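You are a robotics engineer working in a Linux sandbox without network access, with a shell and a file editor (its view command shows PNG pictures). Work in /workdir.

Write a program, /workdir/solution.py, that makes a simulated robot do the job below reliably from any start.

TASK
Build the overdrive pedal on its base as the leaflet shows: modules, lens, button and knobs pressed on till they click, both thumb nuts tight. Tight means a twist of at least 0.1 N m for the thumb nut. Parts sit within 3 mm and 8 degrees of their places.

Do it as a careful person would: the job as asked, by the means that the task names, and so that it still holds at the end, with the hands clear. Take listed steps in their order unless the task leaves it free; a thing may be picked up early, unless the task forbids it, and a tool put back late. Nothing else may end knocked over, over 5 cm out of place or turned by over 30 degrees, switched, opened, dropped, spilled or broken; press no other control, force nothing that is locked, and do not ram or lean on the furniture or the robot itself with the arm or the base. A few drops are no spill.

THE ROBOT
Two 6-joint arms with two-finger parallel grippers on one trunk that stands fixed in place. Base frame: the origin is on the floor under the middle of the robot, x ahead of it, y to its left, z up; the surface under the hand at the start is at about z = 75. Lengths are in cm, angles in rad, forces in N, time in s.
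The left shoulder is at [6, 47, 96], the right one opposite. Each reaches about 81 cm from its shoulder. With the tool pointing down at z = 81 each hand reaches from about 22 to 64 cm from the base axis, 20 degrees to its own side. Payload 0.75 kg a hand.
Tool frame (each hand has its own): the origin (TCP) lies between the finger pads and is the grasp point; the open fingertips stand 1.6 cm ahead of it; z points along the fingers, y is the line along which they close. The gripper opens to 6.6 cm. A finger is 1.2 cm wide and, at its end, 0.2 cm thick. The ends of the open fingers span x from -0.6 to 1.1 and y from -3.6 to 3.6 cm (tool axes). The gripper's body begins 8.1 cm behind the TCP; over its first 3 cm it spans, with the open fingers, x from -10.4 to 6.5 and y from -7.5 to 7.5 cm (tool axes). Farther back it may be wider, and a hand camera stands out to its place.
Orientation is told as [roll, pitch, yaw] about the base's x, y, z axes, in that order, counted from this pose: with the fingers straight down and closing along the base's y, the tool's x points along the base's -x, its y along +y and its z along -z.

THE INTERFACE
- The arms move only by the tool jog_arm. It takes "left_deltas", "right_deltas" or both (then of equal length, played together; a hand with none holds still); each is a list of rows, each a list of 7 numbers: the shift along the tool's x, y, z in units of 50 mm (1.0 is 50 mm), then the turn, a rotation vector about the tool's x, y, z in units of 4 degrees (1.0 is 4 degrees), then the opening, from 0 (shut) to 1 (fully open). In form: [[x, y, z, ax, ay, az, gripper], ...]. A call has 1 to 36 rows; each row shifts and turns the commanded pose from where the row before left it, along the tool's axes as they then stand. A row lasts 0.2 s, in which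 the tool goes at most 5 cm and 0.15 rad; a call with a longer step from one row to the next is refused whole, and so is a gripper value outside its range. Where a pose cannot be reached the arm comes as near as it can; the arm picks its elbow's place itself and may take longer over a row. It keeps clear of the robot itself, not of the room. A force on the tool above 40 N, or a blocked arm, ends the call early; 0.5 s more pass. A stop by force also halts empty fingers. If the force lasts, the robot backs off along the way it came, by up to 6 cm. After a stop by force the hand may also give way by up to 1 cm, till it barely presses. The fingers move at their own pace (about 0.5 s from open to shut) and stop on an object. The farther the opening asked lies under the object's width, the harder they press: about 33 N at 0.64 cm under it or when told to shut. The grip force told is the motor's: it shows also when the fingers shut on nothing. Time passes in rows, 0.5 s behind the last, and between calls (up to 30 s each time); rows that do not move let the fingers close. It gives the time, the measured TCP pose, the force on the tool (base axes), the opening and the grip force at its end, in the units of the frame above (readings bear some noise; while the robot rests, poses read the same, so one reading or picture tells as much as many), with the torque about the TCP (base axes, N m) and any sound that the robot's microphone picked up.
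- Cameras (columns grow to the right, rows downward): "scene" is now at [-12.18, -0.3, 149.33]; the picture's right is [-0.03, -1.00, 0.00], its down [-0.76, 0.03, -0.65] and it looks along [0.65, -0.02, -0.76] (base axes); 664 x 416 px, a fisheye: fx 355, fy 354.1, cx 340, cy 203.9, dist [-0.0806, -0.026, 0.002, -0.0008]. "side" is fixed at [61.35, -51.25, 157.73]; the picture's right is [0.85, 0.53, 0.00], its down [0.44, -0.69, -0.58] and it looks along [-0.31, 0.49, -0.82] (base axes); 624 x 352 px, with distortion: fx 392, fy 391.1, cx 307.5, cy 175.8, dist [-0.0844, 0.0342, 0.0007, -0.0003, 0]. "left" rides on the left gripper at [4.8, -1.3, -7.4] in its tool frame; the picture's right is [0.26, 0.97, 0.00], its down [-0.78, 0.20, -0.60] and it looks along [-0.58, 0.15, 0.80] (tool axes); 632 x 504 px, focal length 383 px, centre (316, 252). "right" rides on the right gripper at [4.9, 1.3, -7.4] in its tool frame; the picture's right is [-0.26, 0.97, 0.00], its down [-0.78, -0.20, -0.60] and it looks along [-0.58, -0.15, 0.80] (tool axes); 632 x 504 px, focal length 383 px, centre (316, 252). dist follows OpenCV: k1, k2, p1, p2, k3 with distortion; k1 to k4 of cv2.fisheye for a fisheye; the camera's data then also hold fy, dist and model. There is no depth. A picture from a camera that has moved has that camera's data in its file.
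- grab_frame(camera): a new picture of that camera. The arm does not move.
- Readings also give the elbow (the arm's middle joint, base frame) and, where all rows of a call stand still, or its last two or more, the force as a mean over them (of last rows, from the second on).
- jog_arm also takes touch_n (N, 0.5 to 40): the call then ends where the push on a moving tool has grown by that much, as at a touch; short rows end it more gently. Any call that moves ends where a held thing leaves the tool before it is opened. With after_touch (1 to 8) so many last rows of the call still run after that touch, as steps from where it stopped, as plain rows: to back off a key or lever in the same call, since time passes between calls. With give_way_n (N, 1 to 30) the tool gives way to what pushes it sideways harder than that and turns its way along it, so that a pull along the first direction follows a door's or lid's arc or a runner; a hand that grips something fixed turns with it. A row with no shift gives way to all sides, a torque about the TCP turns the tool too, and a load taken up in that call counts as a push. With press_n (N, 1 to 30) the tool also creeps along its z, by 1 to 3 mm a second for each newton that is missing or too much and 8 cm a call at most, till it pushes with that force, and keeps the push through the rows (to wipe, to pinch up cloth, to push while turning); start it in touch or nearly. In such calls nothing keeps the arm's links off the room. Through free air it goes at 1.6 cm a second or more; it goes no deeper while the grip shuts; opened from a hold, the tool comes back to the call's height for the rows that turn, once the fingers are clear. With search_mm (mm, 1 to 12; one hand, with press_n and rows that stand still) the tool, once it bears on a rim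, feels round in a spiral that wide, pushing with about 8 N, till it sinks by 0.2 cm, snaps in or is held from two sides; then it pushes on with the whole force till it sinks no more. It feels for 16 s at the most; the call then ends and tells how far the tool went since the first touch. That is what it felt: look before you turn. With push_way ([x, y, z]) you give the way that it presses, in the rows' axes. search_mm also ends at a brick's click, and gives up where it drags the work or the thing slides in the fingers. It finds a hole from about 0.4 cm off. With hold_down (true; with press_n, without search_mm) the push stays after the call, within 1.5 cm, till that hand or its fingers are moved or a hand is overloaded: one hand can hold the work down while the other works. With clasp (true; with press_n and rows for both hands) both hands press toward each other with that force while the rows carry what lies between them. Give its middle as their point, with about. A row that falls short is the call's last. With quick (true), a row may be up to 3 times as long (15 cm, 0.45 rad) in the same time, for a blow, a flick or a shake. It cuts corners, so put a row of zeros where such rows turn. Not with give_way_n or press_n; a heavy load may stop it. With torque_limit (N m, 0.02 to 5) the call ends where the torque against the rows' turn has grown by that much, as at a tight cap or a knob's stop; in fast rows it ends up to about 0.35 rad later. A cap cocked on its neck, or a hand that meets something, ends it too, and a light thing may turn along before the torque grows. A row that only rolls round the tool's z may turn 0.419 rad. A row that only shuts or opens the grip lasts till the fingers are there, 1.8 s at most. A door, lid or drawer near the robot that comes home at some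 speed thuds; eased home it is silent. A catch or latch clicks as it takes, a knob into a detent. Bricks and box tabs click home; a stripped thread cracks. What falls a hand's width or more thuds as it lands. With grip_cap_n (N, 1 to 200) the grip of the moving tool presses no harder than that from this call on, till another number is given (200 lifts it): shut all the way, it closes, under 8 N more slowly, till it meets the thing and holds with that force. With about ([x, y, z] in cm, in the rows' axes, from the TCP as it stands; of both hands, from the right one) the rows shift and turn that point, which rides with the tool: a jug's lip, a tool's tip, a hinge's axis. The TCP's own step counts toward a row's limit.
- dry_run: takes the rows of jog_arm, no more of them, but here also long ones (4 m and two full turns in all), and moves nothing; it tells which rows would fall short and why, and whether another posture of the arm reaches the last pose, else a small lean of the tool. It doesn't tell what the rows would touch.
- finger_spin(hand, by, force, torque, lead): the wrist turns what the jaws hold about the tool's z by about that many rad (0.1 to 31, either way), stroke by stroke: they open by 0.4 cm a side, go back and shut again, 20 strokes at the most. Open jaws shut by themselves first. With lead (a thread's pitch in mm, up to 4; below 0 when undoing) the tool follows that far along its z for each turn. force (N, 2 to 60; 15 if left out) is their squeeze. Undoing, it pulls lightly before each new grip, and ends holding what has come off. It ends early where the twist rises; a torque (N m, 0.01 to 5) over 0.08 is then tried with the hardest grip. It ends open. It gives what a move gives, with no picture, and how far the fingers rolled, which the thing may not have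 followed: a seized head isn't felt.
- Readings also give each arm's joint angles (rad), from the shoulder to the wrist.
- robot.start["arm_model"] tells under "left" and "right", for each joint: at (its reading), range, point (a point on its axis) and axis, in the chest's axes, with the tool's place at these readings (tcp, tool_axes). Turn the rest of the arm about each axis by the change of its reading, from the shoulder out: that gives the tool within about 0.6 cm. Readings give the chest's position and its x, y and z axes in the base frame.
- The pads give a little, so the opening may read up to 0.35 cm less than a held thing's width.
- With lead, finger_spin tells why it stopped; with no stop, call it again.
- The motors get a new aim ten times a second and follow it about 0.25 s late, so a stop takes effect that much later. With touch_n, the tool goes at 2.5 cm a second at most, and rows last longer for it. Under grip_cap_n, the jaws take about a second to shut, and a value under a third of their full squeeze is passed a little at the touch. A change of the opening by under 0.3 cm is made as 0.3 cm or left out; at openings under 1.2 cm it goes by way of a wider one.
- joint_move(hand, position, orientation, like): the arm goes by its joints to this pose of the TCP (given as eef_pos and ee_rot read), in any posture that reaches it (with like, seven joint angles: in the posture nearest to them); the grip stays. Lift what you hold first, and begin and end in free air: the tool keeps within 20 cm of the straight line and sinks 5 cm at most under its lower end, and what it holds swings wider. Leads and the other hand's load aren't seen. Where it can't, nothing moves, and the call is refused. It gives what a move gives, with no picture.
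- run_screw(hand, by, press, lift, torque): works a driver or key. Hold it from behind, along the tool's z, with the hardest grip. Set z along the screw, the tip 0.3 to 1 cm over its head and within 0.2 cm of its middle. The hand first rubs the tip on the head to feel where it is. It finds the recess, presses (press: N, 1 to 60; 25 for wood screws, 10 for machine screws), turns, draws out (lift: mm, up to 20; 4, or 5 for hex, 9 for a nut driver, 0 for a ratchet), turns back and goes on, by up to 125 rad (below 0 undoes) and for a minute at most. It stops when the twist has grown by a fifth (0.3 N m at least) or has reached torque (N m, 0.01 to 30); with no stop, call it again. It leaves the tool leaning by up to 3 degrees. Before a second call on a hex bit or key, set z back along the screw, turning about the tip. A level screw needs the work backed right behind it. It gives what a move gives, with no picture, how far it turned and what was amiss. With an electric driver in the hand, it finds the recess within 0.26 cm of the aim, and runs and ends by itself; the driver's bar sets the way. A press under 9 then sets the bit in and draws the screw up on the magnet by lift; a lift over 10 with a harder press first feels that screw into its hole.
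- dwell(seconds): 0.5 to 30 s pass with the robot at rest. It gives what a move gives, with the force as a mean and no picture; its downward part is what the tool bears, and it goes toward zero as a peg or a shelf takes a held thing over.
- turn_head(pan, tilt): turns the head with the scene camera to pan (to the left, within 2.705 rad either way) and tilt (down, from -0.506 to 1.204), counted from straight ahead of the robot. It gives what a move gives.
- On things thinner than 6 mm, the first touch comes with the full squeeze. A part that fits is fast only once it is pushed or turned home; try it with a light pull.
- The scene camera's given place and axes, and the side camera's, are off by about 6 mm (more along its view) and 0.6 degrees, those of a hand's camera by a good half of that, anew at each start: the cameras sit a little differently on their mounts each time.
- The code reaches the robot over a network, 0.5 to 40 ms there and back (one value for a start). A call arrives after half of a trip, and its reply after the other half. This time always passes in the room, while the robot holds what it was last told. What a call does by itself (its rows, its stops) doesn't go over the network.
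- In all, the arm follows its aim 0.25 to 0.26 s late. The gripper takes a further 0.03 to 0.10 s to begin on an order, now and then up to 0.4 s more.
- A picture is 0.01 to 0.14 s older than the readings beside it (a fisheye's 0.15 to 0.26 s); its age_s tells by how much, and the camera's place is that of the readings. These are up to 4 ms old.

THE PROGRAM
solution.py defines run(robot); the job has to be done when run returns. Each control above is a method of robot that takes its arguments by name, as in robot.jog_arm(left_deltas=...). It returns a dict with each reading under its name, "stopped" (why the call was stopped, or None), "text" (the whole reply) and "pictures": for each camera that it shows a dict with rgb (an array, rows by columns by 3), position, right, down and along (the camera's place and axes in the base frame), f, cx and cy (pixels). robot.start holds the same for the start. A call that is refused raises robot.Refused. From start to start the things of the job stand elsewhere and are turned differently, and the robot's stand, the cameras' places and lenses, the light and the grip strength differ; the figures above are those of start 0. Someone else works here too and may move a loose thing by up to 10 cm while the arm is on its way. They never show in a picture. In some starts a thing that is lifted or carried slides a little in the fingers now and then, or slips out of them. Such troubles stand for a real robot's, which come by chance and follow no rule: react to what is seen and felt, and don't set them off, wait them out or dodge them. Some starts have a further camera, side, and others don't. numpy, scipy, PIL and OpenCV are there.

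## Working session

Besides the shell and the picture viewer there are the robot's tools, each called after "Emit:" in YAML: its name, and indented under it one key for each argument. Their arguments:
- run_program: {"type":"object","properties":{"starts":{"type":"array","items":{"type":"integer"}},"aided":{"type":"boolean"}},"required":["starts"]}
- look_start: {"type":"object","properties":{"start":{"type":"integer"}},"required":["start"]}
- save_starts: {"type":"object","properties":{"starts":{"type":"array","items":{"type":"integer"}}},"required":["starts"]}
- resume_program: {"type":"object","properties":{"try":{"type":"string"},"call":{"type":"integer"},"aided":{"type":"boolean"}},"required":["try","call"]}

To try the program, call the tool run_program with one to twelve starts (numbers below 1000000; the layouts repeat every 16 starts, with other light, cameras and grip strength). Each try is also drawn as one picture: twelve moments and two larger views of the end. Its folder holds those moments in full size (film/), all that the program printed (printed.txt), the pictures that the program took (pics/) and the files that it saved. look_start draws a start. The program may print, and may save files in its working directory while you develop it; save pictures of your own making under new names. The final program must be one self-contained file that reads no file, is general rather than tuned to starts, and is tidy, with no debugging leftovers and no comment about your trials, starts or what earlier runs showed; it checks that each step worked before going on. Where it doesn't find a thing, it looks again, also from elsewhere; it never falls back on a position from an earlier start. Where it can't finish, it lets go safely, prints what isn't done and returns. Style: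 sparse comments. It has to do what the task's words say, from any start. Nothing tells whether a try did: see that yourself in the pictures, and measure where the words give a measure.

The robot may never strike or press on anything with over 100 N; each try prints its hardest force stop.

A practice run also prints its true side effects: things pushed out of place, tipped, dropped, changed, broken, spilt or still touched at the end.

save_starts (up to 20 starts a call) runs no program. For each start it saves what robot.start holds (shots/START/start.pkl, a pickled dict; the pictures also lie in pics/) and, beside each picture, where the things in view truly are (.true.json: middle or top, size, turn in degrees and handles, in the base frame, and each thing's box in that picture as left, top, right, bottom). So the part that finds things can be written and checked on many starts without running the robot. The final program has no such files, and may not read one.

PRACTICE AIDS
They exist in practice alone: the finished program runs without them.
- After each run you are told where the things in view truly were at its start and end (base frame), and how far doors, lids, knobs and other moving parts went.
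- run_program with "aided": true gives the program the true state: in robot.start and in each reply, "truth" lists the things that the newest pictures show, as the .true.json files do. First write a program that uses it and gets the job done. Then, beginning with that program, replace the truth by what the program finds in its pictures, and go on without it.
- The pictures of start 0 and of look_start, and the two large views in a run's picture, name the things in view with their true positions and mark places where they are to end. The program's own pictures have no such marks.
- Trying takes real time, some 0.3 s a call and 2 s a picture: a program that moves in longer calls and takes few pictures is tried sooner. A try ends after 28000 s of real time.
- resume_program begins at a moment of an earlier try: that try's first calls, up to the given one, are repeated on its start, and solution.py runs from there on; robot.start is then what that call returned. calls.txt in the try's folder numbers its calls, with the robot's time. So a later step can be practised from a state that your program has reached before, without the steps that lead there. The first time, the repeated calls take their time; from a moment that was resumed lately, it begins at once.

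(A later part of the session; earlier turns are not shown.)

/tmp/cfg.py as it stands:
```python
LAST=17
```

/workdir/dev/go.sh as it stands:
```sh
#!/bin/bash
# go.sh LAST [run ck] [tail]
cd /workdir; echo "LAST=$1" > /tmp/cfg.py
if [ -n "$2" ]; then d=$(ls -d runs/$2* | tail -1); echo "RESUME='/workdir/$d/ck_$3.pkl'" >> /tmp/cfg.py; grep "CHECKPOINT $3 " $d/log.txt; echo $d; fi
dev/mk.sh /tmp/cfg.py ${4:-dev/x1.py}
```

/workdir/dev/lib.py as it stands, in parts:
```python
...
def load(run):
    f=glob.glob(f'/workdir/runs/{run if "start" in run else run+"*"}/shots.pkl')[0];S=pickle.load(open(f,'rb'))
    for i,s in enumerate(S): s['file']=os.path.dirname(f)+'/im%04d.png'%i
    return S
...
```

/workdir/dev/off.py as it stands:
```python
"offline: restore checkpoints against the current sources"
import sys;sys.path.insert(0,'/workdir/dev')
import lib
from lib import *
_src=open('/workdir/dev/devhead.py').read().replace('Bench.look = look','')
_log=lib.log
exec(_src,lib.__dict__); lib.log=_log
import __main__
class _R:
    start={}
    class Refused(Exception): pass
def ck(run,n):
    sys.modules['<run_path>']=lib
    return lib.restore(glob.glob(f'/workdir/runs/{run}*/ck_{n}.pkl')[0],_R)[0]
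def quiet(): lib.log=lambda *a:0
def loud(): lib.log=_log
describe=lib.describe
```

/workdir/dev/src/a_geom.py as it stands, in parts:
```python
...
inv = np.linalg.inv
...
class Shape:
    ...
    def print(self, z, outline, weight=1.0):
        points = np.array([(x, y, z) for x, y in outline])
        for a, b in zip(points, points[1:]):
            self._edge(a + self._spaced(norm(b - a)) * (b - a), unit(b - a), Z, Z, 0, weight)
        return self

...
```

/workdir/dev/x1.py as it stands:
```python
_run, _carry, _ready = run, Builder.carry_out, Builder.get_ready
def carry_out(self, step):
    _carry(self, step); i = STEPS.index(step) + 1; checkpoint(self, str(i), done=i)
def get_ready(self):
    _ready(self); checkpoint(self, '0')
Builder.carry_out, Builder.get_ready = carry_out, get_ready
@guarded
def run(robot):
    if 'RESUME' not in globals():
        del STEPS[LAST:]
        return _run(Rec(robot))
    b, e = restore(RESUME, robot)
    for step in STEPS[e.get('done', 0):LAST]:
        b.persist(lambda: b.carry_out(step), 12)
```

```bash
cd /workdir; (time DX=1.2 timeout 500 python dev/t_lay.py 1 0.3 5 12) 2>&1 | tail -12 | cut -c1-250; dev/go.sh 17; cat dev/t_find.py | head -20
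```

```text
5 l l3 r r r r r l l9r l r~0/2.5 r~0/2.5 r r r r r 28s
12 l l r5l l r7l r4l r7l l15l6l l l r4l~0/2.5 r~40/1.1 r3 r5l r3l r3l r5 40s

real	1m9.344s
user	1m7.918s
sys	0m0.295s
2308 solution.py
import sys,time;sys.path.insert(0,'/workdir/dev')
from lib import *
import lib
lib.VERBOSE='-v' in sys.argv
for run in [a for a in sys.argv[1:] if a[0]!='-']:
    b,V,truth=survey(run);t0=time.time();b.find_mat(V)
    W=[Thing(k.name,None) for k in KINDS.values() for _ in range(k.count)];b.things+=W
    b.find(W,V);print('time',round(time.time()-t0));out=[]
    for t in W:
        if t.pose is None: out.append('MISSING '+t.kind);continue
        c=[(norm(T[:3,3]-t.pose[:3,3]),T) for n,T in truth if n.split()[-1]==t.kind.split()[-1]]
        d,T=min(c,key=lambda a:a[0]);ang=min(norm(untwist(inv(t.pose@S)@T)[3:]) for S in KINDS[t.kind].same)
        if KINDS[t.kind].round: ang=np.arccos(min(1,abs(t.pose[:3,2]@T[:3,2]) if 'spacer' in t.kind else t.pose[:3,2]@T[:3,2]))
        out.append(f'{t.kind[:7]} {d*10:.0f}mm {ang/DEG:.0f}d'+('  <<<' if d>.35 or ang>.15 else ''))
    print(run,' | '.join(out))
```

Emit:
run_program:
  starts: [48,53,55,56,59,63,52,54,60,61,49,58]
  aided: true

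```text
start 48: the program ran to its end; ended at 1644 s after 991 calls; force stops 0; side effects: none; picture: runs/041_start48/film.png
truly, at the start (base frame, cm): block battery middle [35.0, -25.1, 76.7], turned -85.0 degrees; long spacer middle [34.1, 17.0, 76.8], turned 104.0 degrees; long spacer middle [40.4, 36.5, 76.8], turned 125.0 degrees; pedal circuit board middle [52.0, 5.0, 78.8], turned -90.0 degrees; short spacer middle [37.0, 15.4, 76.7], turned -59.0 degrees; short spacer middle [46.1, 34.3, 76.7], turned -54.0 degrees; pedal cover middle [51.8, 30.5, 78.2], turned -90.0 degrees; tone module middle [53.4, -18.2, 76.5], turned 93.0 degrees; tone module middle [53.8, -21.0, 76.6], turned -96.0 degrees; tone module middle [44.3, -25.2, 76.5], turned 1.0 degrees; thumb nut middle [44.2, -15.0, 76.5], turned -47.0 degrees; thumb nut middle [53.7, -14.7, 76.5], turned 18.0 degrees; lamp lens middle [42.5, -19.2, 76.4], turned -23.0 degrees; foot button middle [44.3, -31.6, 76.5], turned 173.0 degrees; pedal knob middle [49.5, -10.4, 76.8], turned 159.0 degrees; pedal knob middle [48.5, -15.8, 76.8], turned 88.0 degrees
truly, at the end (base frame, cm): block battery middle [42.6, 4.9, 77.2], turned -90.0 degrees; long spacer middle [42.7, 14.4, 77.3], turned 104.0 degrees; pedal circuit board middle [42.7, 4.9, 80.2], turned -90.0 degrees; pedal cover middle [42.7, 5.0, 78.7], turned -90.0 degrees; tone module middle [42.7, 9.6, 79.2], turned -90.0 degrees; tone module middle [42.7, 6.2, 79.2], turned -91.0 degrees; tone module middle [42.7, 1.7, 79.2], turned -90.0 degrees; thumb nut middle [42.7, 14.4, 81.0], turned -73.0 degrees; thumb nut middle [42.7, -4.6, 81.0], turned 33.0 degrees; lamp lens middle [42.7, 1.6, 80.9], turned 33.0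 degrees; foot button middle [42.7, -1.5, 81.9], turned -170.0 degrees; pedal knob middle [42.7, 11.3, 81.4], turned 162.0 degrees; pedal knob middle [42.7, 7.9, 81.4], turned 97.0 degrees; pedal knob middle [42.7, 4.5, 81.4], turned 163.0 degrees; letter middle [46.8, -50.0, 75.2], turned -178.0 degrees; letter middle [46.8, -50.0, 75.1], turned 180.0 degrees
truly, parts that move: adding machine zero key slides from 0 (shut) to 3 (open) mm: -0 at the start, -0 to -0 on the way, -0 at the end; adding machine total key slides from 0 (shut) to 3 (open) mm: -0 at the start, -0 to -0 on the way, -0 at the end; adding machine one key slides from 0 (shut) to 3 (open) mm: -0 at the start, -0 to -0 on the way, -0 at the end; pencil sharpener shavings tray slides from 0 (shut) to 85 (open) mm: 0 at the start, 0 to 0 on the way, 0 at the end; adding machine four key slides from 0 (shut) to 3 (open) mm: -0 at the start, -0 to -0 on the way, -0 at the end
Trying again, as the red module did not click.
The pedal is built.
3003 s; cpu 180 MB 267

start 53: the program ran to its end; ended at 1681 s after 1014 calls; force stops 1, the hardest at 40 N; side effects: none; picture: runs/041_start53/film.png
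truly, at the start (base frame, cm): block battery middle [35.2, -13.8, 76.7], turned -59.0 degrees; long spacer middle [37.6, 9.1, 76.8], turned 128.0 degrees; long spacer middle [50.9, 12.8, 76.8], turned 28.0 degrees; pedal circuit board middle [52.0, 0.0, 78.8], turned -90.0 degrees; short spacer middle [32.3, 9.5, 75.8], turned 94.0 degrees; short spacer middle [57.5, 13.9, 75.6], turned 84.0 degrees; pedal cover middle [40.9, 31.7, 78.2], turned -21.0 degrees; tone module middle [52.9, -21.6, 76.5], turned 136.0 degrees; tone module middle [53.8, -26.0, 76.6], turned -96.0 degrees; tone module middle [49.3, -17.2, 76.5], turned 93.0 degrees; thumb nut middle [42.4, -16.0, 76.5], turned -90.0 degrees; thumb nut middle [45.7, -14.0, 76.5], turned -119.0 degrees; lamp lens middle [49.4, -24.5, 76.4], turned 92.0 degrees; foot button middle [44.9, -38.2, 76.5], turned -38.0 degrees; pedal knob middle [44.1, -30.9, 76.8], turned 80.0 degrees; pedal knob middle [47.7, -21.4, 76.8], turned -90.0 degrees
truly, at the end (base frame, cm): block battery middle [42.7, -0.1, 77.2], turned -90.0 degrees; long spacer middle [42.7, 9.4, 77.3], turned 86.0 degrees; long spacer middle [42.7, -9.6, 77.3], turned -1.0 degrees; pedal circuit board middle [42.7, -0.1, 80.2], turned -90.0 degrees; pedal cover middle [42.7, -0.1, 78.7], turned -90.0 degrees; tone module middle [42.8, 4.6, 79.2], turned 90.0 degrees; tone module middle [42.7, 1.2, 79.2], turned -90.0 degrees; tone module middle [42.7, -3.3, 79.2], turned -90.0 degrees; thumb nut middle [42.7, -9.6, 81.0], turned -133.0 degrees; thumb nut middle [42.7, 9.4, 81.0], turned -152.0 degrees; lamp lens middle [42.7, -3.5, 80.9], turned 138.0 degrees; foot button middle [42.7, -6.5, 81.9], turned -7.0 degrees; pedal knob middle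 [42.8, 2.9, 81.4], turned 110.0 degrees; pedal knob middle [42.8, 6.3, 81.4], turned -60.0 degrees; pedal knob middle [42.7, -0.5, 81.4], turned -49.0 degrees; letter middle [46.8, -55.0, 75.2], turned -178.0 degrees
truly, parts that move: adding machine zero key slides from 0 (shut) to 3 (open) mm: -0 at the start, -0 to -0 on the way, -0 at the end; adding machine total key slides from 0 (shut) to 3 (open) mm: -0 at the start, -0 to -0 on the way, -0 at the end; adding machine one key slides from 0 (shut) to 3 (open) mm: -0 at the start, -0 to -0 on the way, -0 at the end
Trying again, as the red module did not click.
Trying again, as the short spacer was not caught.
The pedal is built.
3057 s; cpu 193 MB 271

start 55: the program ran to its end; ended at 1954 s after 1174 calls; force stops 0; side effects: none; picture: runs/041_start55/film.png
truly, at the start (base frame, cm): block battery middle [37.8, -16.1, 76.7], turned 0.0 degrees; long spacer middle [34.6, 36.6, 76.8], turned 103.0 degrees; long spacer middle [46.0, 38.8, 76.8], turned -111.0 degrees; pedal circuit board middle [52.0, 15.0, 78.8], turned -90.0 degrees; short spacer middle [36.1, 28.7, 76.7], turned 149.0 degrees; short spacer middle [43.2, 31.8, 76.7], turned 42.0 degrees; pedal cover middle [44.3, 46.9, 78.2], turned 164.0 degrees; tone module middle [53.8, -6.0, 76.6], turned -82.0 degrees; tone module middle [42.6, -12.6, 76.5], turned -68.0 degrees; tone module middle [47.4, -8.4, 76.5], turned 114.0 degrees; thumb nut middle [42.6, -3.2, 76.5], turned 24.0 degrees; thumb nut middle [52.4, -8.8, 76.5], turned -89.0 degrees; lamp lens middle [42.9, 1.1, 76.4], turned 128.0 degrees; foot button middle [49.2, -21.0, 76.5], turned 20.0 degrees; pedal knob middle [51.3, -1.8, 76.8], turned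 -19.0 degrees; pedal knob middle [42.4, -7.7, 76.8], turned -50.0 degrees
truly, at the end (base frame, cm): block battery middle [42.7, 15.1, 77.2], turned -90.0 degrees; long spacer middle [42.7, 24.5, 77.3], turned 72.0 degrees; long spacer middle [42.7, 5.5, 77.3], turned -163.0 degrees; pedal circuit board middle [42.7, 15.0, 80.2], turned -90.0 degrees; short spacer middle [42.7, 5.5, 79.2], turned 99.0 degrees; short spacer middle [42.7, 24.5, 79.2], turned 60.0 degrees; pedal cover middle [42.7, 15.1, 78.7], turned -90.0 degrees; tone module middle [42.7, 19.7, 79.2], turned -90.0 degrees; tone module middle [42.7, 16.3, 79.2], turned 90.0 degrees; tone module middle [42.7, 11.8, 79.2], turned -90.0 degrees; thumb nut middle [42.7, 24.5, 81.0], turned 32.0 degrees; thumb nut middle [42.7, 5.5, 81.0], turned -112.0 degrees; lamp lens middle [42.7, 11.7, 80.9], turned 156.0 degrees; foot button middle [42.7, 8.6, 81.9], turned 21.0 degrees; pedal knob middle [42.7, 21.4, 81.4], turned -19.0 degrees; pedal knob middle [42.7, 18.0, 81.4], turned -56.0 degrees
Trying again, as the long spacer went missing.
Trying again, as the battery went missing.
Trying again, as the blue module did not click.
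Trying again, as the cover was not caught.
Trying again, as the cover went missing.
Trying again, as the cover went missing.
The pedal is built.
3457 s; cpu 210 MB 281

start 56: the program ran to its end; ended at 1780 s after 1097 calls; force stops 0; side effects: none; picture: runs/041_start56/film.png
truly, at the start (base frame, cm): block battery middle [36.3, -21.5, 76.7], turned -62.0 degrees; long spacer middle [36.7, 13.3, 76.8], turned 103.0 degrees; long spacer middle [50.3, 28.8, 76.8], turned -82.0 degrees; pedal circuit board middle [52.0, 0.0, 78.8], turned -90.0 degrees; short spacer middle [35.0, 10.4, 76.7], turned 47.0 degrees; short spacer middle [47.8, 9.9, 76.7], turned 84.0 degrees; pedal cover middle [40.2, 29.4, 78.2], turned -64.0 degrees; tone module middle [46.6, -14.0, 76.5], turned -42.0 degrees; tone module middle [51.1, -29.0, 76.5], turned 7.0 degrees; tone module middle [53.4, -13.9, 76.5], turned -115.0 degrees; thumb nut middle [42.4, -16.0, 76.5], turned -90.0 degrees; thumb nut middle [43.7, -26.6, 76.5], turned 20.0 degrees; lamp lens middle [53.8, -31.0, 76.4], turned -90.0 degrees; foot button middle [42.7, -40.8, 76.5], turned -36.0 degrees; pedal knob middle [45.6, -32.4, 76.8], turned -87.0 degrees; pedal knob middle [47.7, -21.4, 76.8], turned -90.0 degrees
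truly, at the end (base frame, cm): block battery middle [42.7, -0.1, 77.2], turned -90.0 degrees; long spacer middle [42.7, -9.6, 77.3], turned -96.0 degrees; pedal circuit board middle [42.7, -0.1, 80.2], turned -90.0 degrees; short spacer middle [42.7, -9.6, 79.2], turned 21.0 degrees; short spacer middle [42.7, 9.4, 79.2], turned 17.0 degrees; pedal cover middle [42.7, 0.0, 78.7], turned -90.0 degrees; tone module middle [42.7, 4.6, 79.2], turned -90.0 degrees; tone module middle [42.7, 1.2, 79.2], turned 90.0 degrees; tone module middle [42.7, -3.3, 79.2], turned 90.0 degrees; thumb nut middle [42.7, 9.4, 81.0], turned -67.0 degrees; thumb nut middle [42.7, -9.6, 81.0], turned 26.0 degrees; lamp lens middle [42.8, -3.4, 80.9], turned -15.0 degrees; foot button middle [42.7, -6.5, 81.9], turned -8.0 degrees; pedal knob middle [42.7, -0.5, 81.4], turned -59.0 degrees; pedal knob middle [42.7, 6.3, 81.4], turned -76.0 degrees; pedal knob middle [42.7, 2.9, 81.4], turned -141.0 degrees
Trying again, as the red module did not click.
Trying again, as the blue module did not click.
Trying again, as the nut went missing.
The pedal is built.
3106 s; cpu 208 MB 277

start 59: the program ran to its end; ended at 1438 s after 877 calls; force stops 0; side effects: none; picture: runs/041_start59/film.png
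truly, at the start (base frame, cm): block battery middle [37.7, -22.1, 76.7], turned -93.0 degrees; long spacer middle [37.1, 29.1, 76.8], turned -86.0 degrees; long spacer middle [45.9, 33.6, 76.8], turned -29.0 degrees; pedal circuit board middle [52.0, 0.0, 78.8], turned -90.0 degrees; short spacer middle [25.7, -4.6, 75.8], turned 7.0 degrees; short spacer middle [40.6, 24.5, 76.7], turned -34.0 degrees; pedal cover middle [51.8, 25.5, 78.2], turned -90.0 degrees; tone module middle [53.8, -21.0, 76.6], turned -82.0 degrees; tone module middle [52.0, -32.3, 76.5], turned 55.0 degrees; tone module middle [53.8, -16.0, 76.6], turned -87.0 degrees; thumb nut middle [53.6, -12.9, 76.5], turned -92.0 degrees; thumb nut middle [52.7, -27.7, 76.5], turned 124.0 degrees; lamp lens middle [42.4, -15.0, 76.4], turned 150.0 degrees; foot button middle [44.4, -34.1, 76.5], turned -157.0 degrees; pedal knob middle [47.7, -16.0, 76.8], turned -90.0 degrees; pedal knob middle [42.1, -19.6, 76.8], turned -58.0 degrees
truly, at the end (base frame, cm): block battery middle [42.6, -0.1, 77.2], turned -90.0 degrees; long spacer middle [42.7, -9.6, 77.3], turned -58.0 degrees; pedal circuit board middle [42.6, 0.0, 80.2], turned -90.0 degrees; short spacer middle [42.6, -9.6, 79.2], turned 22.0 degrees; pedal cover middle [42.6, -0.1, 78.7], turned -90.0 degrees; tone module middle [42.7, 4.7, 79.2], turned -90.0 degrees; tone module middle [42.6, 1.3, 79.2], turned 89.0 degrees; tone module middle [42.6, -3.2, 79.2], turned -90.0 degrees; thumb nut middle [42.7, 9.4, 81.0], turned -55.0 degrees; thumb nut middle [42.7, -9.6, 81.0], turned 141.0 degrees; foot button middle [42.6, -6.4, 81.9], turned -127.0 degrees; pedal knob middle [42.7, 6.4, 81.4], turned -76.0 degrees; pedal knob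 middle [42.7, 3.0, 81.4], turned -54.0 degrees; pedal knob middle [42.6, -0.4, 81.4], turned 118.0 degrees; letter middle [46.8, -55.0, 75.2], turned -178.0 degrees; letter middle [46.8, -55.0, 75.1], turned 180.0 degrees
truly, parts that move: postal scale tare key slides from 0 (shut) to 3 (open) mm: -0 at the start, -0 to -0 on the way, -0 at the end; label printer print key slides from 0 (shut) to 3 (open) mm: -0 at the start, -0 to -0 on the way, -0 at the end; adding machine one key slides from 0 (shut) to 3 (open) mm: -0 at the start, -0 to -0 on the way, -0 at the end; adding machine total key slides from 0 (shut) to 3 (open) mm: -0 at the start, -0 to -0 on the way, -0 at the end; pencil sharpener shavings tray slides from 0 (shut) to 85 (open) mm: 0 at the start, 0 to 0 on the way, 0 at the end; adding machine zero key slides from 0 (shut) to 3 (open) mm: -0 at the start, -0 to -0 on the way, -0 at the end
The pedal is built.
2751 s; cpu 163 MB 271

start 63: the program ran to its end; ended at 1573 s after 954 calls; force stops 0; side effects: none; picture: runs/041_start63/film.png
truly, at the start (base frame, cm): block battery middle [41.0, -20.7, 76.7], turned 46.0 degrees; long spacer middle [29.1, 35.1, 75.9], turned 39.0 degrees; long spacer middle [49.9, 29.2, 76.8], turned 144.0 degrees; pedal circuit board middle [52.0, 15.0, 78.8], turned -90.0 degrees; short spacer middle [37.2, 17.9, 76.7], turned 105.0 degrees; short spacer middle [41.9, 38.2, 76.7], turned 134.0 degrees; pedal cover middle [50.9, 44.7, 78.2], turned -81.0 degrees; tone module middle [52.6, -7.8, 76.5], turned -62.0 degrees; tone module middle [53.8, -11.0, 76.6], turned -96.0 degrees; tone module middle [53.8, -1.0, 76.6], turned -87.0 degrees; thumb nut middle [46.4,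 -6.2, 76.5], turned 55.0 degrees; thumb nut middle [47.1, -2.5, 76.5], turned -119.0 degrees; lamp lens middle [50.9, -14.1, 76.4], turned 79.0 degrees; foot button middle [47.9, -20.9, 76.5], turned 163.0 degrees; pedal knob middle [43.0, -0.2, 76.8], turned 179.0 degrees; pedal knob middle [42.5, -10.7, 76.8], turned 90.0 degrees
truly, at the end (base frame, cm): block battery middle [42.6, 15.0, 77.2], turned -90.0 degrees; long spacer middle [42.6, 24.5, 77.3], turned 127.0 degrees; pedal circuit board middle [42.6, 15.0, 80.2], turned -90.0 degrees; short spacer middle [42.6, 24.5, 79.2], turned 132.0 degrees; short spacer middle [42.6, 5.5, 79.2], turned 70.0 degrees; pedal cover middle [42.6, 15.0, 78.7], turned -90.0 degrees; tone module middle [42.6, 19.7, 79.2], turned -90.0 degrees; tone module middle [42.6, 16.3, 79.2], turned -90.0 degrees; tone module middle [42.6, 11.8, 79.2], turned -90.0 degrees; thumb nut middle [42.6, 5.5, 81.0], turned 26.0 degrees; thumb nut middle [42.6, 24.5, 81.0], turned -119.0 degrees; lamp lens middle [42.6, 11.6, 80.9], turned 92.0 degrees; foot button middle [42.6, 8.6, 81.9], turned 163.0 degrees; pedal knob middle [42.6, 21.4, 81.4], turned -165.0 degrees; pedal knob middle [42.6, 18.0, 81.4], turned 92.0 degrees; pedal knob middle [42.6, 14.6, 81.4], turned -59.0 degrees
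Trying again, as the battery went missing.
The pedal is built.
2839 s; cpu 179 MB 276

start 52: the program ran to its end; ended at 1878 s after 1066 calls; force stops 0; side effects: none; picture: runs/041_start52/film.png
truly, at the start (base frame, cm): block battery middle [40.8, -12.0, 76.7], turned -11.0 degrees; long spacer middle [37.3, 27.6, 75.9], turned 138.0 degrees; long spacer middle [59.2, 19.3, 76.8], turned 2.0 degrees; pedal circuit board middle [57.0, 5.0, 78.8], turned -90.0 degrees; short spacer middle [41.8, 24.8, 76.7], turned 12.0 degrees; short spacer middle [53.7, 20.0, 76.7], turned 57.0 degrees; pedal cover middle [58.9, 34.1, 78.2], turned 14.0 degrees; tone module middle [57.2, -24.1, 76.5], turned -145.0 degrees; tone module middle [57.6, -15.1, 76.5], turned 36.0 degrees; tone module middle [56.4, -9.3, 76.5], turned -8.0 degrees; thumb nut middle [47.4, -11.0, 76.5], turned -90.0 degrees; thumb nut middle [47.4, -16.0, 76.5], turned -90.0 degrees; lamp lens middle [48.1, -27.0, 76.4], turned 137.0 degrees; foot button middle [48.9, -32.6, 76.5], turned 159.0 degrees; pedal knob middle [52.7, -11.0, 76.8], turned -90.0 degrees; pedal knob middle [52.7, -16.4, 76.8], turned -90.0 degrees
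truly, at the end (base frame, cm): block battery middle [47.7, 4.9, 77.2], turned -90.0 degrees; long spacer middle [47.8, -4.6, 77.3], turned 95.0 degrees; long spacer middle [47.7, 14.4, 77.3], turned -44.0 degrees; pedal circuit board middle [47.7, 4.9, 80.2], turned -90.0 degrees; short spacer middle [47.7, -4.6, 79.2], turned -15.0 degrees; short spacer middle [47.7, 14.4, 79.2], turned 7.0 degrees; pedal cover middle [47.6, 5.0, 78.7], turned -90.0 degrees; tone module middle [47.7, 9.6, 79.2], turned -89.0 degrees; tone module middle [47.7, 6.2, 79.2], turned -90.0 degrees; tone module middle [47.7, 1.7, 79.2], turned -89.0 degrees; thumb nut middle [47.7, 14.4, 81.0], turned -97.0 degrees; thumb nut middle [47.7, -4.6, 81.0], turned -101.0 degrees; lamp lens middle [47.6, 1.6, 80.9], turned -165.0 degrees; foot button middle [47.7, -1.5, 81.9], turned -174.0 degrees; pedal knob middle [47.7, 11.3, 81.4], turned -89.0 degrees; pedal knob middle [47.7, 7.9, 81.4], turned -78.0 degrees
Trying again, as the yellow module did not click.
The pedal is built.
3453 s; cpu 209 MB 269

start 54: the program ran to its end; ended at 2192 s after 1267 calls; force stops 0; side effects: none; picture: runs/041_start54/film.png
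truly, at the start (base frame, cm): block battery middle [42.3, -11.9, 76.7], turned 95.0 degrees; long spacer middle [38.4, 20.8, 76.8], turned 51.0 degrees; long spacer middle [38.3, -0.3, 76.8], turned 36.0 degrees; pedal circuit board middle [57.0, 10.0, 78.8], turned -90.0 degrees; short spacer middle [36.5, 8.6, 75.6], turned 94.0 degrees; short spacer middle [49.9, 37.3, 76.7], turned -149.0 degrees; pedal cover middle [59.4, 41.9, 78.2], turned 93.0 degrees; tone module middle [48.2, -15.8, 76.5], turned -143.0 degrees; tone module middle [51.7, -17.4, 76.5], turned -61.0 degrees; tone module middle [58.1, -4.4, 76.5], turned 95.0 degrees; thumb nut middle [54.8, -4.1, 76.5], turned 93.0 degrees; thumb nut middle [47.6, -5.3, 76.5], turned 58.0 degrees; lamp lens middle [52.8, -7.8, 76.4], turned -98.0 degrees; foot button middle [56.4, -31.0, 76.5], turned 121.0 degrees; pedal knob middle [53.7, -11.9, 76.8], turned 10.0 degrees; pedal knob middle [47.7, -22.0, 76.8], turned 178.0 degrees
truly, at the end (base frame, cm): block battery middle [47.7, 10.0, 77.2], turned -90.0 degrees; long spacer middle [47.7, 19.4, 77.3], turned 53.0 degrees; long spacer middle [47.6, 0.4, 77.3], turned 64.0 degrees; pedal circuit board middle [47.6, 10.0, 80.2], turned -90.0 degrees; short spacer middle [47.6, 19.5, 79.2], turned -43.0 degrees; short spacer middle [47.6, 0.4, 79.2], turned 172.0 degrees; pedal cover middle [47.6, 9.9, 78.7], turned -90.0 degrees; tone module middle [47.6, 14.7, 79.2], turned 90.0 degrees; tone module middle [47.6, 11.3, 79.2], turned -90.0 degrees; tone module middle [47.6, 6.8, 79.2], turned -90.0 degrees; thumb nut middle [47.7, 19.5, 81.0], turned 103.0 degrees; thumb nut middle [47.7, 0.5, 81.0], turned 24.0 degrees; foot button middle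 [47.6, 3.6, 81.9], turned 149.0 degrees; pedal knob middle [47.6, 13.0, 81.4], turned 38.0 degrees; pedal knob middle [47.6, 9.6, 81.4], turned -123.0 degrees; pedal knob middle [47.6, 16.4, 81.4], turned -13.0 degrees
Trying again, as the yellow module went missing.
Trying again, as the yellow module did not click.
Trying again, as the blue module did not click.
The pedal is built.
3729 s; cpu 216 MB 265

start 60: the program ran to its end; ended at 1852 s after 1064 calls; force stops 0; side effects: none; picture: runs/041_start60/film.png
truly, at the start (base frame, cm): block battery middle [43.5, -21.3, 76.7], turned -165.0 degrees; long spacer middle [39.7, 32.8, 76.8], turned -4.0 degrees; long spacer middle [46.3, 34.0, 76.8], turned -52.0 degrees; pedal circuit board middle [57.0, 10.0, 78.8], turned -90.0 degrees; short spacer middle [36.7, 8.9, 75.6], turned -133.0 degrees; short spacer middle [49.1, 35.2, 76.7], turned 170.0 degrees; pedal cover middle [55.8, 34.4, 78.2], turned -98.0 degrees; tone module middle [56.9, -11.2, 76.5], turned -137.0 degrees; tone module middle [56.9, -17.9, 76.5], turned -69.0 degrees; tone module middle [58.8, -6.0, 76.6], turned -87.0 degrees; thumb nut middle [50.6, -7.6, 76.5], turned 178.0 degrees; thumb nut middle [47.4, -11.0, 76.5], turned -90.0 degrees; lamp lens middle [54.1, -4.0, 76.4], turned 98.0 degrees; foot button middle [54.0, -29.1, 76.5], turned -160.0 degrees; pedal knob middle [52.8, -15.2, 76.8], turned 180.0 degrees; pedal knob middle [49.2, -20.9, 76.8], turned 25.0 degrees
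truly, at the end (base frame, cm): block battery middle [47.7, 10.0, 77.2], turned -90.0 degrees; long spacer middle [47.7, 0.4, 77.3], turned -53.0 degrees; long spacer middle [47.7, 19.5, 77.3], turned -81.0 degrees; pedal circuit board middle [47.6, 10.0, 80.2], turned -90.0 degrees; short spacer middle [47.6, 19.5, 79.2], turned 102.0 degrees; short spacer middle [47.6, 0.5, 79.2], turned 121.0 degrees; pedal cover middle [47.6, 10.0, 78.7], turned -90.0 degrees; tone module middle [47.6, 14.7, 79.2], turned 90.0 degrees; tone module middle [47.6, 11.3, 79.2], turned 90.0 degrees; tone module middle [47.6, 6.8, 79.2], turned -90.0 degrees; thumb nut middle [47.7, 19.5, 81.0], turned -157.0 degrees; thumb nut middle [47.7, 0.5, 81.0], turned -163.0 degrees; lamp lens middle [47.6, 6.6, 80.9], turned 113.0 degrees; foot button middle [47.6, 3.6, 81.9], turned -134.0 degrees; pedal knob middle [47.6, 13.0, 81.4], turned -163.0 degrees; pedal knob middle [47.6, 9.6, 81.4], turned 25.0 degrees
The pedal is built.
3303 s; cpu 186 MB 274

start 61: the program ran to its end; ended at 2437 s after 1360 calls; force stops 0; side effects: none; picture: runs/041_start61/film.png
truly, at the start (base frame, cm): block battery middle [39.3, -17.5, 76.7], turned -77.0 degrees; long spacer middle [34.1, 14.5, 76.8], turned 149.0 degrees; long spacer middle [46.8, 34.1, 76.8], turned -89.0 degrees; pedal circuit board middle [52.0, 10.0, 78.8], turned -90.0 degrees; short spacer middle [33.8, 25.5, 76.7], turned -98.0 degrees; short spacer middle [50.2, 25.4, 76.7], turned 109.0 degrees; pedal cover middle [44.0, 42.6, 78.2], turned 160.0 degrees; tone module middle [52.4, -12.4, 76.5], turned 144.0 degrees; tone module middle [50.0, -20.1, 76.5], turned 177.0 degrees; tone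 module middle [53.4, -7.6, 76.5], turned -100.0 degrees; thumb nut middle [44.0, -20.9, 76.5], turned -132.0 degrees; thumb nut middle [44.0, -9.2, 76.5], turned -82.0 degrees; lamp lens middle [53.8, -21.0, 76.4], turned -90.0 degrees; foot button middle [47.7, -26.7, 76.5], turned -77.0 degrees; pedal knob middle [45.8, -5.4, 76.8], turned 6.0 degrees; pedal knob middle [47.7, -11.4, 76.8], turned -90.0 degrees
truly, at the end (base frame, cm): block battery middle [42.6, 10.0, 77.2], turned -90.0 degrees; long spacer middle [42.6, 19.5, 77.3], turned 148.0 degrees; long spacer middle [42.6, 0.5, 77.3], turned -107.0 degrees; pedal circuit board middle [42.6, 10.1, 80.2], turned -90.0 degrees; short spacer middle [42.6, 0.6, 79.2], turned -129.0 degrees; short spacer middle [42.6, 19.6, 79.2], turned 66.0 degrees; pedal cover middle [42.6, 10.1, 78.7], turned -90.0 degrees; tone module middle [42.6, 14.8, 79.2], turned 90.0 degrees; tone module middle [42.6, 11.4, 79.2], turned -90.0 degrees; tone module middle [42.6, 6.9, 79.2], turned -90.0 degrees; thumb nut middle [42.6, 0.6, 81.0], turned -156.0 degrees; thumb nut middle [42.6, 19.6, 81.0], turned -117.0 degrees; lamp lens middle [42.6, 6.7, 80.9], turned 9.0 degrees; foot button middle [42.6, 3.7, 81.9], turned -49.0 degrees; pedal knob middle [42.6, 16.5, 81.4], turned 22.0 degrees; pedal knob middle [42.6, 13.1, 81.4], turned -50.0 degrees
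Trying again, as the red module did not click.
Trying again, as the yellow module did not click.
Trying again, as the yellow module went missing.
Trying again, as the blue module did not click.
Trying again, as the blue module went missing.
Trying again, as the blue module did not click.
The pedal is built.
4156 s; cpu 237 MB 276

start 49: the program ran to its end; ended at 1609 s after 959 calls; force stops 0; side effects: none; picture: runs/041_start49/film.png
truly, at the start (base frame, cm): block battery middle [34.5, -15.7, 76.7], turned -109.0 degrees; long spacer middle [36.1, 5.0, 76.8], turned 135.0 degrees; pedal circuit board middle [52.0, 0.0, 78.8], turned -90.0 degrees; short spacer middle [32.0, 15.6, 75.8], turned 136.0 degrees; short spacer middle [46.5, 14.1, 76.7], turned -64.0 degrees; pedal cover middle [51.8, 25.5, 78.2], turned -90.0 degrees; tone module middle [53.0, -12.6, 76.5], turned 72.0 degrees; tone module middle [51.1, -21.0, 76.5], turned 54.0 degrees; tone module middle [45.0, -30.2, 76.5], turned 65.0 degrees; thumb nut middle [48.8, -12.7, 76.5], turned 79.0 degrees; thumb nut middle [42.7, -26.0, 76.5], turned 17.0 degrees; lamp lens middle [53.8, -31.0, 76.4], turned -90.0 degrees; foot button middle [44.1, -35.2, 76.5], turned -169.0 degrees; pedal knob middle [52.9, -25.6, 76.8], turned 111.0 degrees; pedal knob middle [53.8, -17.4, 76.8], turned -93.0 degrees; pedal knob middle [47.7, -26.8, 76.8], turned -90.0 degrees
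truly, at the end (base frame, cm): block battery middle [42.7, 0.0, 77.2], turned -90.0 degrees; long spacer middle [42.7, 9.5, 77.3], turned 150.0 degrees; pedal circuit board middle [42.7, 0.0, 80.2], turned -90.0 degrees; pedal cover middle [42.7, 0.1, 78.7], turned -90.0 degrees; tone module middle [42.7, 4.7, 79.2], turned 90.0 degrees; tone module middle [42.7, 1.3, 79.2], turned 90.0 degrees; tone module middle [42.7, -3.2, 79.2], turned -90.0 degrees; thumb nut middle [42.7, 9.5, 81.0], turned 42.0 degrees; thumb nut middle [42.7, -9.5, 81.0], turned 9.0 degrees; lamp lens middle [42.7, -3.3, 80.9], turned -16.0 degrees; foot button middle [42.7, -6.4, 81.9], turned -138.0 degrees; pedal knob middle [42.7, -0.4, 81.4], turned 141.0 degrees; pedal knob middle [42.7, 6.4, 81.4], turned -34.0 degrees; pedal knob middle [42.7, 3.0, 81.4], turned -47.0 degrees; letter middle [46.8, -55.0, 75.2], turned -178.0 degrees; letter middle [46.8, -55.0, 75.1], turned 180.0 degrees
truly, parts that move: postal scale tare key slides from 0 (shut) to 3 (open) mm: -0 at the start, -0 to -0 on the way, -0 at the end; adding machine one key slides from 0 (shut) to 3 (open) mm: -0 at the start, -0 to -0 on the way, -0 at the end; adding machine zero key slides from 0 (shut) to 3 (open) mm: -0 at the start, -0 to -0 on the way, -0 at the end; adding machine total key slides from 0 (shut) to 3 (open) mm: -0 at the start, -0 to -0 on the way, -0 at the end
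Trying again, as the blue module did not click.
Trying again, as the short spacer went missing.
The pedal is built.
2871 s; cpu 181 MB 270

start 58: the program ran to its end; ended at 1752 s after 1064 calls; force stops 0; side effects: none; picture: runs/041_start58/film.png
truly, at the start (base frame, cm): block battery middle [35.5, -8.9, 76.7], turned 108.0 degrees; long spacer middle [36.6, 1.3, 76.8], turned -67.0 degrees; long spacer middle [46.6, 15.2, 76.8], turned 0.0 degrees; pedal circuit board middle [52.0, 0.0, 78.8], turned -90.0 degrees; short spacer middle [34.1, 20.3, 76.7], turned 66.0 degrees; short spacer middle [45.5, 27.0, 76.7], turned -134.0 degrees; pedal cover middle [51.8, 25.5, 78.2], turned -90.0 degrees; tone module middle [43.4, -25.5, 76.5], turned -78.0 degrees; tone module middle [47.8, -12.7, 76.5], turned 89.0 degrees; tone module middle [50.3, -30.6, 76.5], turned -109.0 degrees; thumb nut middle [44.1, -13.3, 76.5], turned -79.0 degrees; thumb nut middle [50.1, -27.3, 76.5], turned -86.0 degrees; lamp lens middle [45.3, -20.3, 76.4], turned 77.0 degrees; foot button middle [44.8, -41.1, 76.5], turned 34.0 degrees; pedal knob middle [47.7, -16.0, 76.8], turned -90.0 degrees; pedal knob middle [53.3, -18.5, 76.8], turned 104.0 degrees
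truly, at the end (base frame, cm): block battery middle [42.6, -0.1, 77.2], turned -90.0 degrees; long spacer middle [42.7, -9.6, 77.3], turned -110.0 degrees; long spacer middle [42.6, 9.4, 77.3], turned -45.0 degrees; pedal circuit board middle [42.6, -0.1, 80.2], turned -90.0 degrees; short spacer middle [42.6, 9.4, 79.2], turned 30.0 degrees; short spacer middle [42.7, -9.6, 79.2], turned -163.0 degrees; pedal cover middle [42.6, -0.1, 78.7], turned -90.0 degrees; tone module middle [42.6, 4.6, 79.2], turned -90.0 degrees; tone module middle [42.6, 1.2, 79.2], turned 90.0 degrees; tone module middle [42.6, -3.3, 79.2], turned 90.0 degrees; thumb nut middle [42.6, 9.4, 81.0], turned -98.0 degrees; thumb nut middle [42.7, -9.6, 81.0], turned -92.0 degrees; foot button middle [42.7, -6.5, 81.9], turned 63.0 degrees; pedal knob middle [42.6, 6.3, 81.4], turned -60.0 degrees; pedal knob middle [42.6, 2.9, 81.4], turned 147.0 degrees; pedal knob middle [42.6, -0.5, 81.4], turned 28.0 degrees
truly, parts that move: adding machine zero key slides from 0 (shut) to 3 (open) mm: -0 at the start, -0 to -0 on the way, -0 at the end; label printer print key slides from 0 (shut) to 3 (open) mm: -0 at the start, -0 to -0 on the way, -0 at the end; pencil sharpener shavings tray slides from 0 (shut) to 85 (open) mm: 0 at the start, 0 to 0 on the way, 0 at the end; adding machine total key slides from 0 (shut) to 3 (open) mm: -0 at the start, -0 to -0 on the way, -0 at the end
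Trying again, as the red module did not click.
Trying again, as the blue module did not click.
The pedal is built.
3211 s; cpu 202 MB 262
```

```bash
cd /workdir; cp solution.py dev/sol_041.py; f(){ sed 's/  */ /g; s/np.float64//g' | cut -c1-210; }; echo 53; grep -B8 -A3 "short spacer was not caught" runs/041_start53/log.txt | f; grep -n "jog_arm" runs/041_start53/log.txt | grep -v "snap\|torque" | f; echo 55; sed -n '/CHECKPOINT 9 /,/CHECKPOINT 10 /p' runs/041_start55/log.txt | grep -v "glance\|rival" | head -32 | f
```

```text
53
[1507 c507 p181] DONE blue module ('T', [42.7, -3.2, 79.2], -90.0, 0)
[1507 c507 p181] CHECKPOINT 7 call 507
[1514 c509 p181] move short spacer left final 2.11 (31.1,10.0) yaw 177 pitch -7 st 43.3 -> (42.1,9.7) yaw -74 pitch -7 st 54.4 w 1.2 open 2.4 hold [0.36 0. 1.11] ('T', [57.5, 13.9, 75.6], 84.0, 90)
[1525 c512 p182] sight short spacer 0.84 [ 0.14 -0.9 0.16 0.03 -0. -0. ] 0.15
[1527 c514 p183] sight short spacer 0.81 [-0.02 -0. 0.22 0.06 -0.13 -0. ] 0.15
[1561 c521 p183] at grip [-0.39 0.59 -5.35 0.12 0.17 -0.1 ]
[1564 c522 p183] < jog_arm {} stopped in row 2 (left hand): the force on the tool passed its limit at 40 N (the readings are from after the stop); the commanded pose is now the measured one stopped in row 2 (le
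[1564 c522 p183] gripped 1.52 1.2 0.0 [-1.68 -1.3 -5.91 -0.14 0.23 -0.2 ]
[1567 c524 p183] TROUBLE the short spacer was not caught 
[1574 c524 p183] move short spacer left final 2.75 (31.5,9.8) yaw -3 pitch 22 st 40.9 -> (41.9,10.3) yaw -44 pitch 23 st 43.8 w 1.2 open 1.8 hold [0.36 0. 1.21] ('T', [32.3, 9.6, 75.8], 97.0, 0)
[1583 c526 p184] sight short spacer 1.04 [-1.05 2.23 0.18 -0.09 -0.01 -0. ] 0.05
[1585 c528 p185] sight short spacer 0.96 [-0.26 -0.02 0.12 -0.09 -0.03 -0. ] 0.05
324:[1564 c522 p183] < jog_arm {} stopped in row 2 (left hand): the force on the tool passed its limit at 40 N (the readings are from after the stop); the commanded pose is now the measured one stopped in row 2
55
[1871 c640 p221] CHECKPOINT 9 call 640
[1874 c642 p221] move cover left final 0.82 (44.7,46.8) yaw -16 pitch -0 st 38.8 -> (42.9,15.4) yaw 90 pitch 0 st 48.8 w 5.8 open 6.6 hold [0.36 0. 3.57] ('T', [44.3, 46.9, 78.2], 164.0, 0)
[1881 c645 p222] sight cover 0.98 [-0.04 -0.29 0.12 -0.12 0.3 -0.11] 0.15
[1886 c647 p223] sight cover 0.68 [ 4.07 3.86 0.06 -0.33 -0.17 0.05] 0.15
[1923 c654 p223] at grip [ -8.42 -2.29 -14.56 -0.25 2.45 -0.14]
[1926 c655 p223] gripped 0.1 5.8 0.8 [-10.29 13.43 -20.69 0.7 3.31 0.91]
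[1933 c657 p223] TROUBLE the cover was not caught 
[1933 c657 p223] move cover left final 1.19 (44.4,47.4) yaw 164 pitch 0 st 38.6 -> (42.9,14.7) yaw -90 pitch 0 st 49.2 w 5.8 open 6.6 hold [0.36 0. 3.57] ('T', [46.5, 49.7, 78.2], 166.0, 0)
[1940 c659 p224] sight cover 0.13 [ 4.82 4.12 0.07 0.03 0.17 -0.09] 0.15
[1940 c659 p224] TROUBLE the cover went missing 
[1965 c671 p229] found cover 0.94 [46.5 49.79 75.92] [0. 0. 1.]
[1965 c671 p229] move cover left final 0.82 (46.9,49.7) yaw -13 pitch -0 st 41.3 -> (42.9,15.4) yaw 90 pitch 0 st 48.8 w 5.8 open 6.6 hold [0.36 0. 3.57] ('T', [46.5, 49.7, 78.2], 166.0, 0)
[1969 c673 p230] sight cover 0.98 [-0.7 0.28 -0.04 0.14 -0.13 0.05] 0.15
[1974 c675 p231] sight cover 0.32 [ 4.52 4.91 -0.01 -0.05 -0.21 -0.09] 0.15
[1974 c675 p231] TROUBLE the cover went missing 
[2000 c687 p236] found cover 0.93 [46.51 49.67 75.87] [0. 0. 1.]
[2000 c687 p236] move cover left final 0.82 (46.9,49.6) yaw -13 pitch -0 st 41.3 -> (42.9,15.4) yaw 90 pitch 0 st 48.8 w 5.8 open 6.6 hold [0.36 0. 3.57] ('T', [46.5, 49.7, 78.2], 166.0, 0)
[2004 c689 p237] sight cover 0.97 [ 0.67 0.42 0.16 0.48 -0.16 0.07] 0.15
[2006 c691 p238] sight cover 0.96 [ 0.16 0.37 0.13 0.2 -0.16 -0.07] 0.15
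[2009 c693 p238] at grip [-0.12 0.27 0.19 0.17 -0.18 -0.04]
[2013 c694 p238] gripped 5.74 5.8 32.7 [-0.37 0.3 0.19 0.18 -0.06 -0.1 ]
[2016 c696 p239] gauge cover 0.83 283.59 [-0.03 0.18 -0.08 0.02 -0.13 0.06] width 5.74
[2028 c698 p239] watcher at [31.33 6.79 89.09] 35.0 35.0
[2030 c700 p241] locate [0.85 0.9 ] [284. 222.] 0.8 [ 0. 544.] moved [ 1.69 -0.1 0.07] hold [ 0.04 -0.06 -0.02 0.01 0.02 0.03]
[2030 c700 p241] near [ 1.32 2.25 64.87 1.02 -0.5 -0.07] ('T', [42.7, 15.2, 85.2], -90.0, 1)
[2034 c703 p243] locate [0.83 0.87] [284. 232.] 0.79 [ 0. 504.] moved [-0.86 0.61 -0.61] hold [-0.05 -0.01 0.05 0.01 -0.02 0.03]
[2034 c703 p243] near [ 0.97 3.83 58.07 0.86 -0.28 -0.08] ('T', [42.7, 15.4, 84.5], -90.0, 1)
[2040 c706 p245] locate [0.84 0.89] [284. 216.] 0.8 [ 0. 254.] moved [-0.12 -0.27 0.01] hold [ 0.05 -0.02 -0.07 0. 0.02 0. ]
[2050 c709 p247] locate [0.83 0.88] [284. 227.] 0.82 [ 54. 170.] moved [-0.15 -0.06 0.11] hold [ 0.04 -0.01 -0.03 0.02 0.02 0. ]
[2050 c709 p247] PECK [0. 0.] [0. 0. 0. 0.] [ 0.71 1.56 -4.14 0.39 -0.24 -0.06] ('T', [42.7, 15.2, 79.9], -90.0, 0) [ 0. 0. -0.6]
[2057 c710 p247] lower 0.04 [ 1.23 1.24 3.8 0.24 -0.4 -0.07] [ 0.2 -1.8 -1.1]
[2062 c711 p247] lower 0.04 [ 1.28 1.05 0.43 0.24 -0.34 -0.07] [ 0. -0.1 1.6]
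```

```bash
cd /workdir; cat dev/v.py | head -30; python - <<'E'
import pickle,numpy as np
np.set_printoptions(precision=2,suppress=True,linewidth=200)
S=pickle.load(open('runs/041_start55/shots.pkl','rb'))
for i in (221,222,223,229,230,236,237):
    s=S[i];T=s['pose']@np.linalg.inv(s['mount']);print(i,s['arm'],s['call'],T[:3,3],s['q'].round(3),s['width'],[ (t['centre'],t['yaw']) for t in s['truth'] if 'cover' in t['name']],[p[:3,3] for k,p in s['things'] if k=='cover'])
E
python dev/v.py 041_start55 3 0.62 all 221 222 229 230 236 237
```

```text
import sys;sys.path.insert(0,'/workdir/dev')
from lib import *
# v.py run cols scale box(x0,y0,x1,y1 | all) idx... : pictures with the model as known after the next picture
S=load(sys.argv[1]);cols=int(sys.argv[2]);sc=float(sys.argv[3]);box=None if sys.argv[4]=='all' else [int(a) for a in sys.argv[4].split(',')];ims=[]
for a in sys.argv[5:]:
    i=int(a.rstrip('p'));s=S[i];v=shotview(s);n=S[min(i+1,len(S)-1)];back=inv(v.pose);items=[]
    held={k:h for arm,k,h in n['held'] if arm==s['arm']};mine=[k for arm,k,h in s['held'] if arm==s['arm']]
    for k,h in [(k,held.get(k,h)) for arm,k,h in s['held'] if arm==s['arm']]: items.append((SHAPES[k],inv(s['mount'])@h))
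    tcp=(s['pose']@inv(s['mount']))[:3,3]
    for k,P in s['things']:
        if P is not None and (k=='base' or k in SHAPES) and not(k in mine and norm(P[:3,3]-tcp)<4.5): items.append((BASE if k=='base' else SHAPES[k],back@P))
    ims.append(label(draw(v,[] if a.endswith('p') else items,sc,box),i))
mont(ims,cols)
221 left 645 [44.74 46.3  82.68] [ 0.03  0.35  1.93 -0.03  0.87 -0.24] 6.59 [([44.3, 46.9, 78.2], 164.0)] [array([44.32, 46.96, 75.85])]
222 left 647 [44.82 46.72 81.47] [ 0.02  0.38  1.93 -0.03  0.83 -0.23] 6.59 [([44.4, 47.2, 78.5], 164.0)] [array([44.32, 46.93, 75.87])]
223 left 659 [43.79 46.87 81.69] [ 0.02  0.36  1.96 -0.03  0.85  2.89] 6.6 [([46.5, 49.7, 78.2], 166.0)] [array([44.73, 47.32, 75.87])]
229 left 673 [46.71 49.25 82.01] [-0.04  0.43  1.81 -0.03  0.93 -0.28] 6.6 [([46.5, 49.7, 78.2], 166.0)] [array([46.5 , 49.79, 75.92])]
230 left 675 [47.23 50.34 81.29] [-0.06  0.45  1.82 -0.05  0.88 -0.27] 6.6 [([46.7, 50.5, 79.0], 166.0)] [array([46.43, 49.82, 75.92])]
236 left 689 [46.79 49.31 82.17] [-0.04  0.43  1.81 -0.03  0.93 -0.28] 6.6 [([46.5, 49.7, 78.2], 166.0)] [array([46.51, 49.67, 75.87])]
237 left 691 [46.89 49.5  80.66] [-0.04  0.46  1.83 -0.04  0.88 -0.27] 6.6 [([46.5, 49.7, 78.2], 166.0)] [array([46.57, 49.71, 75.88])]
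```

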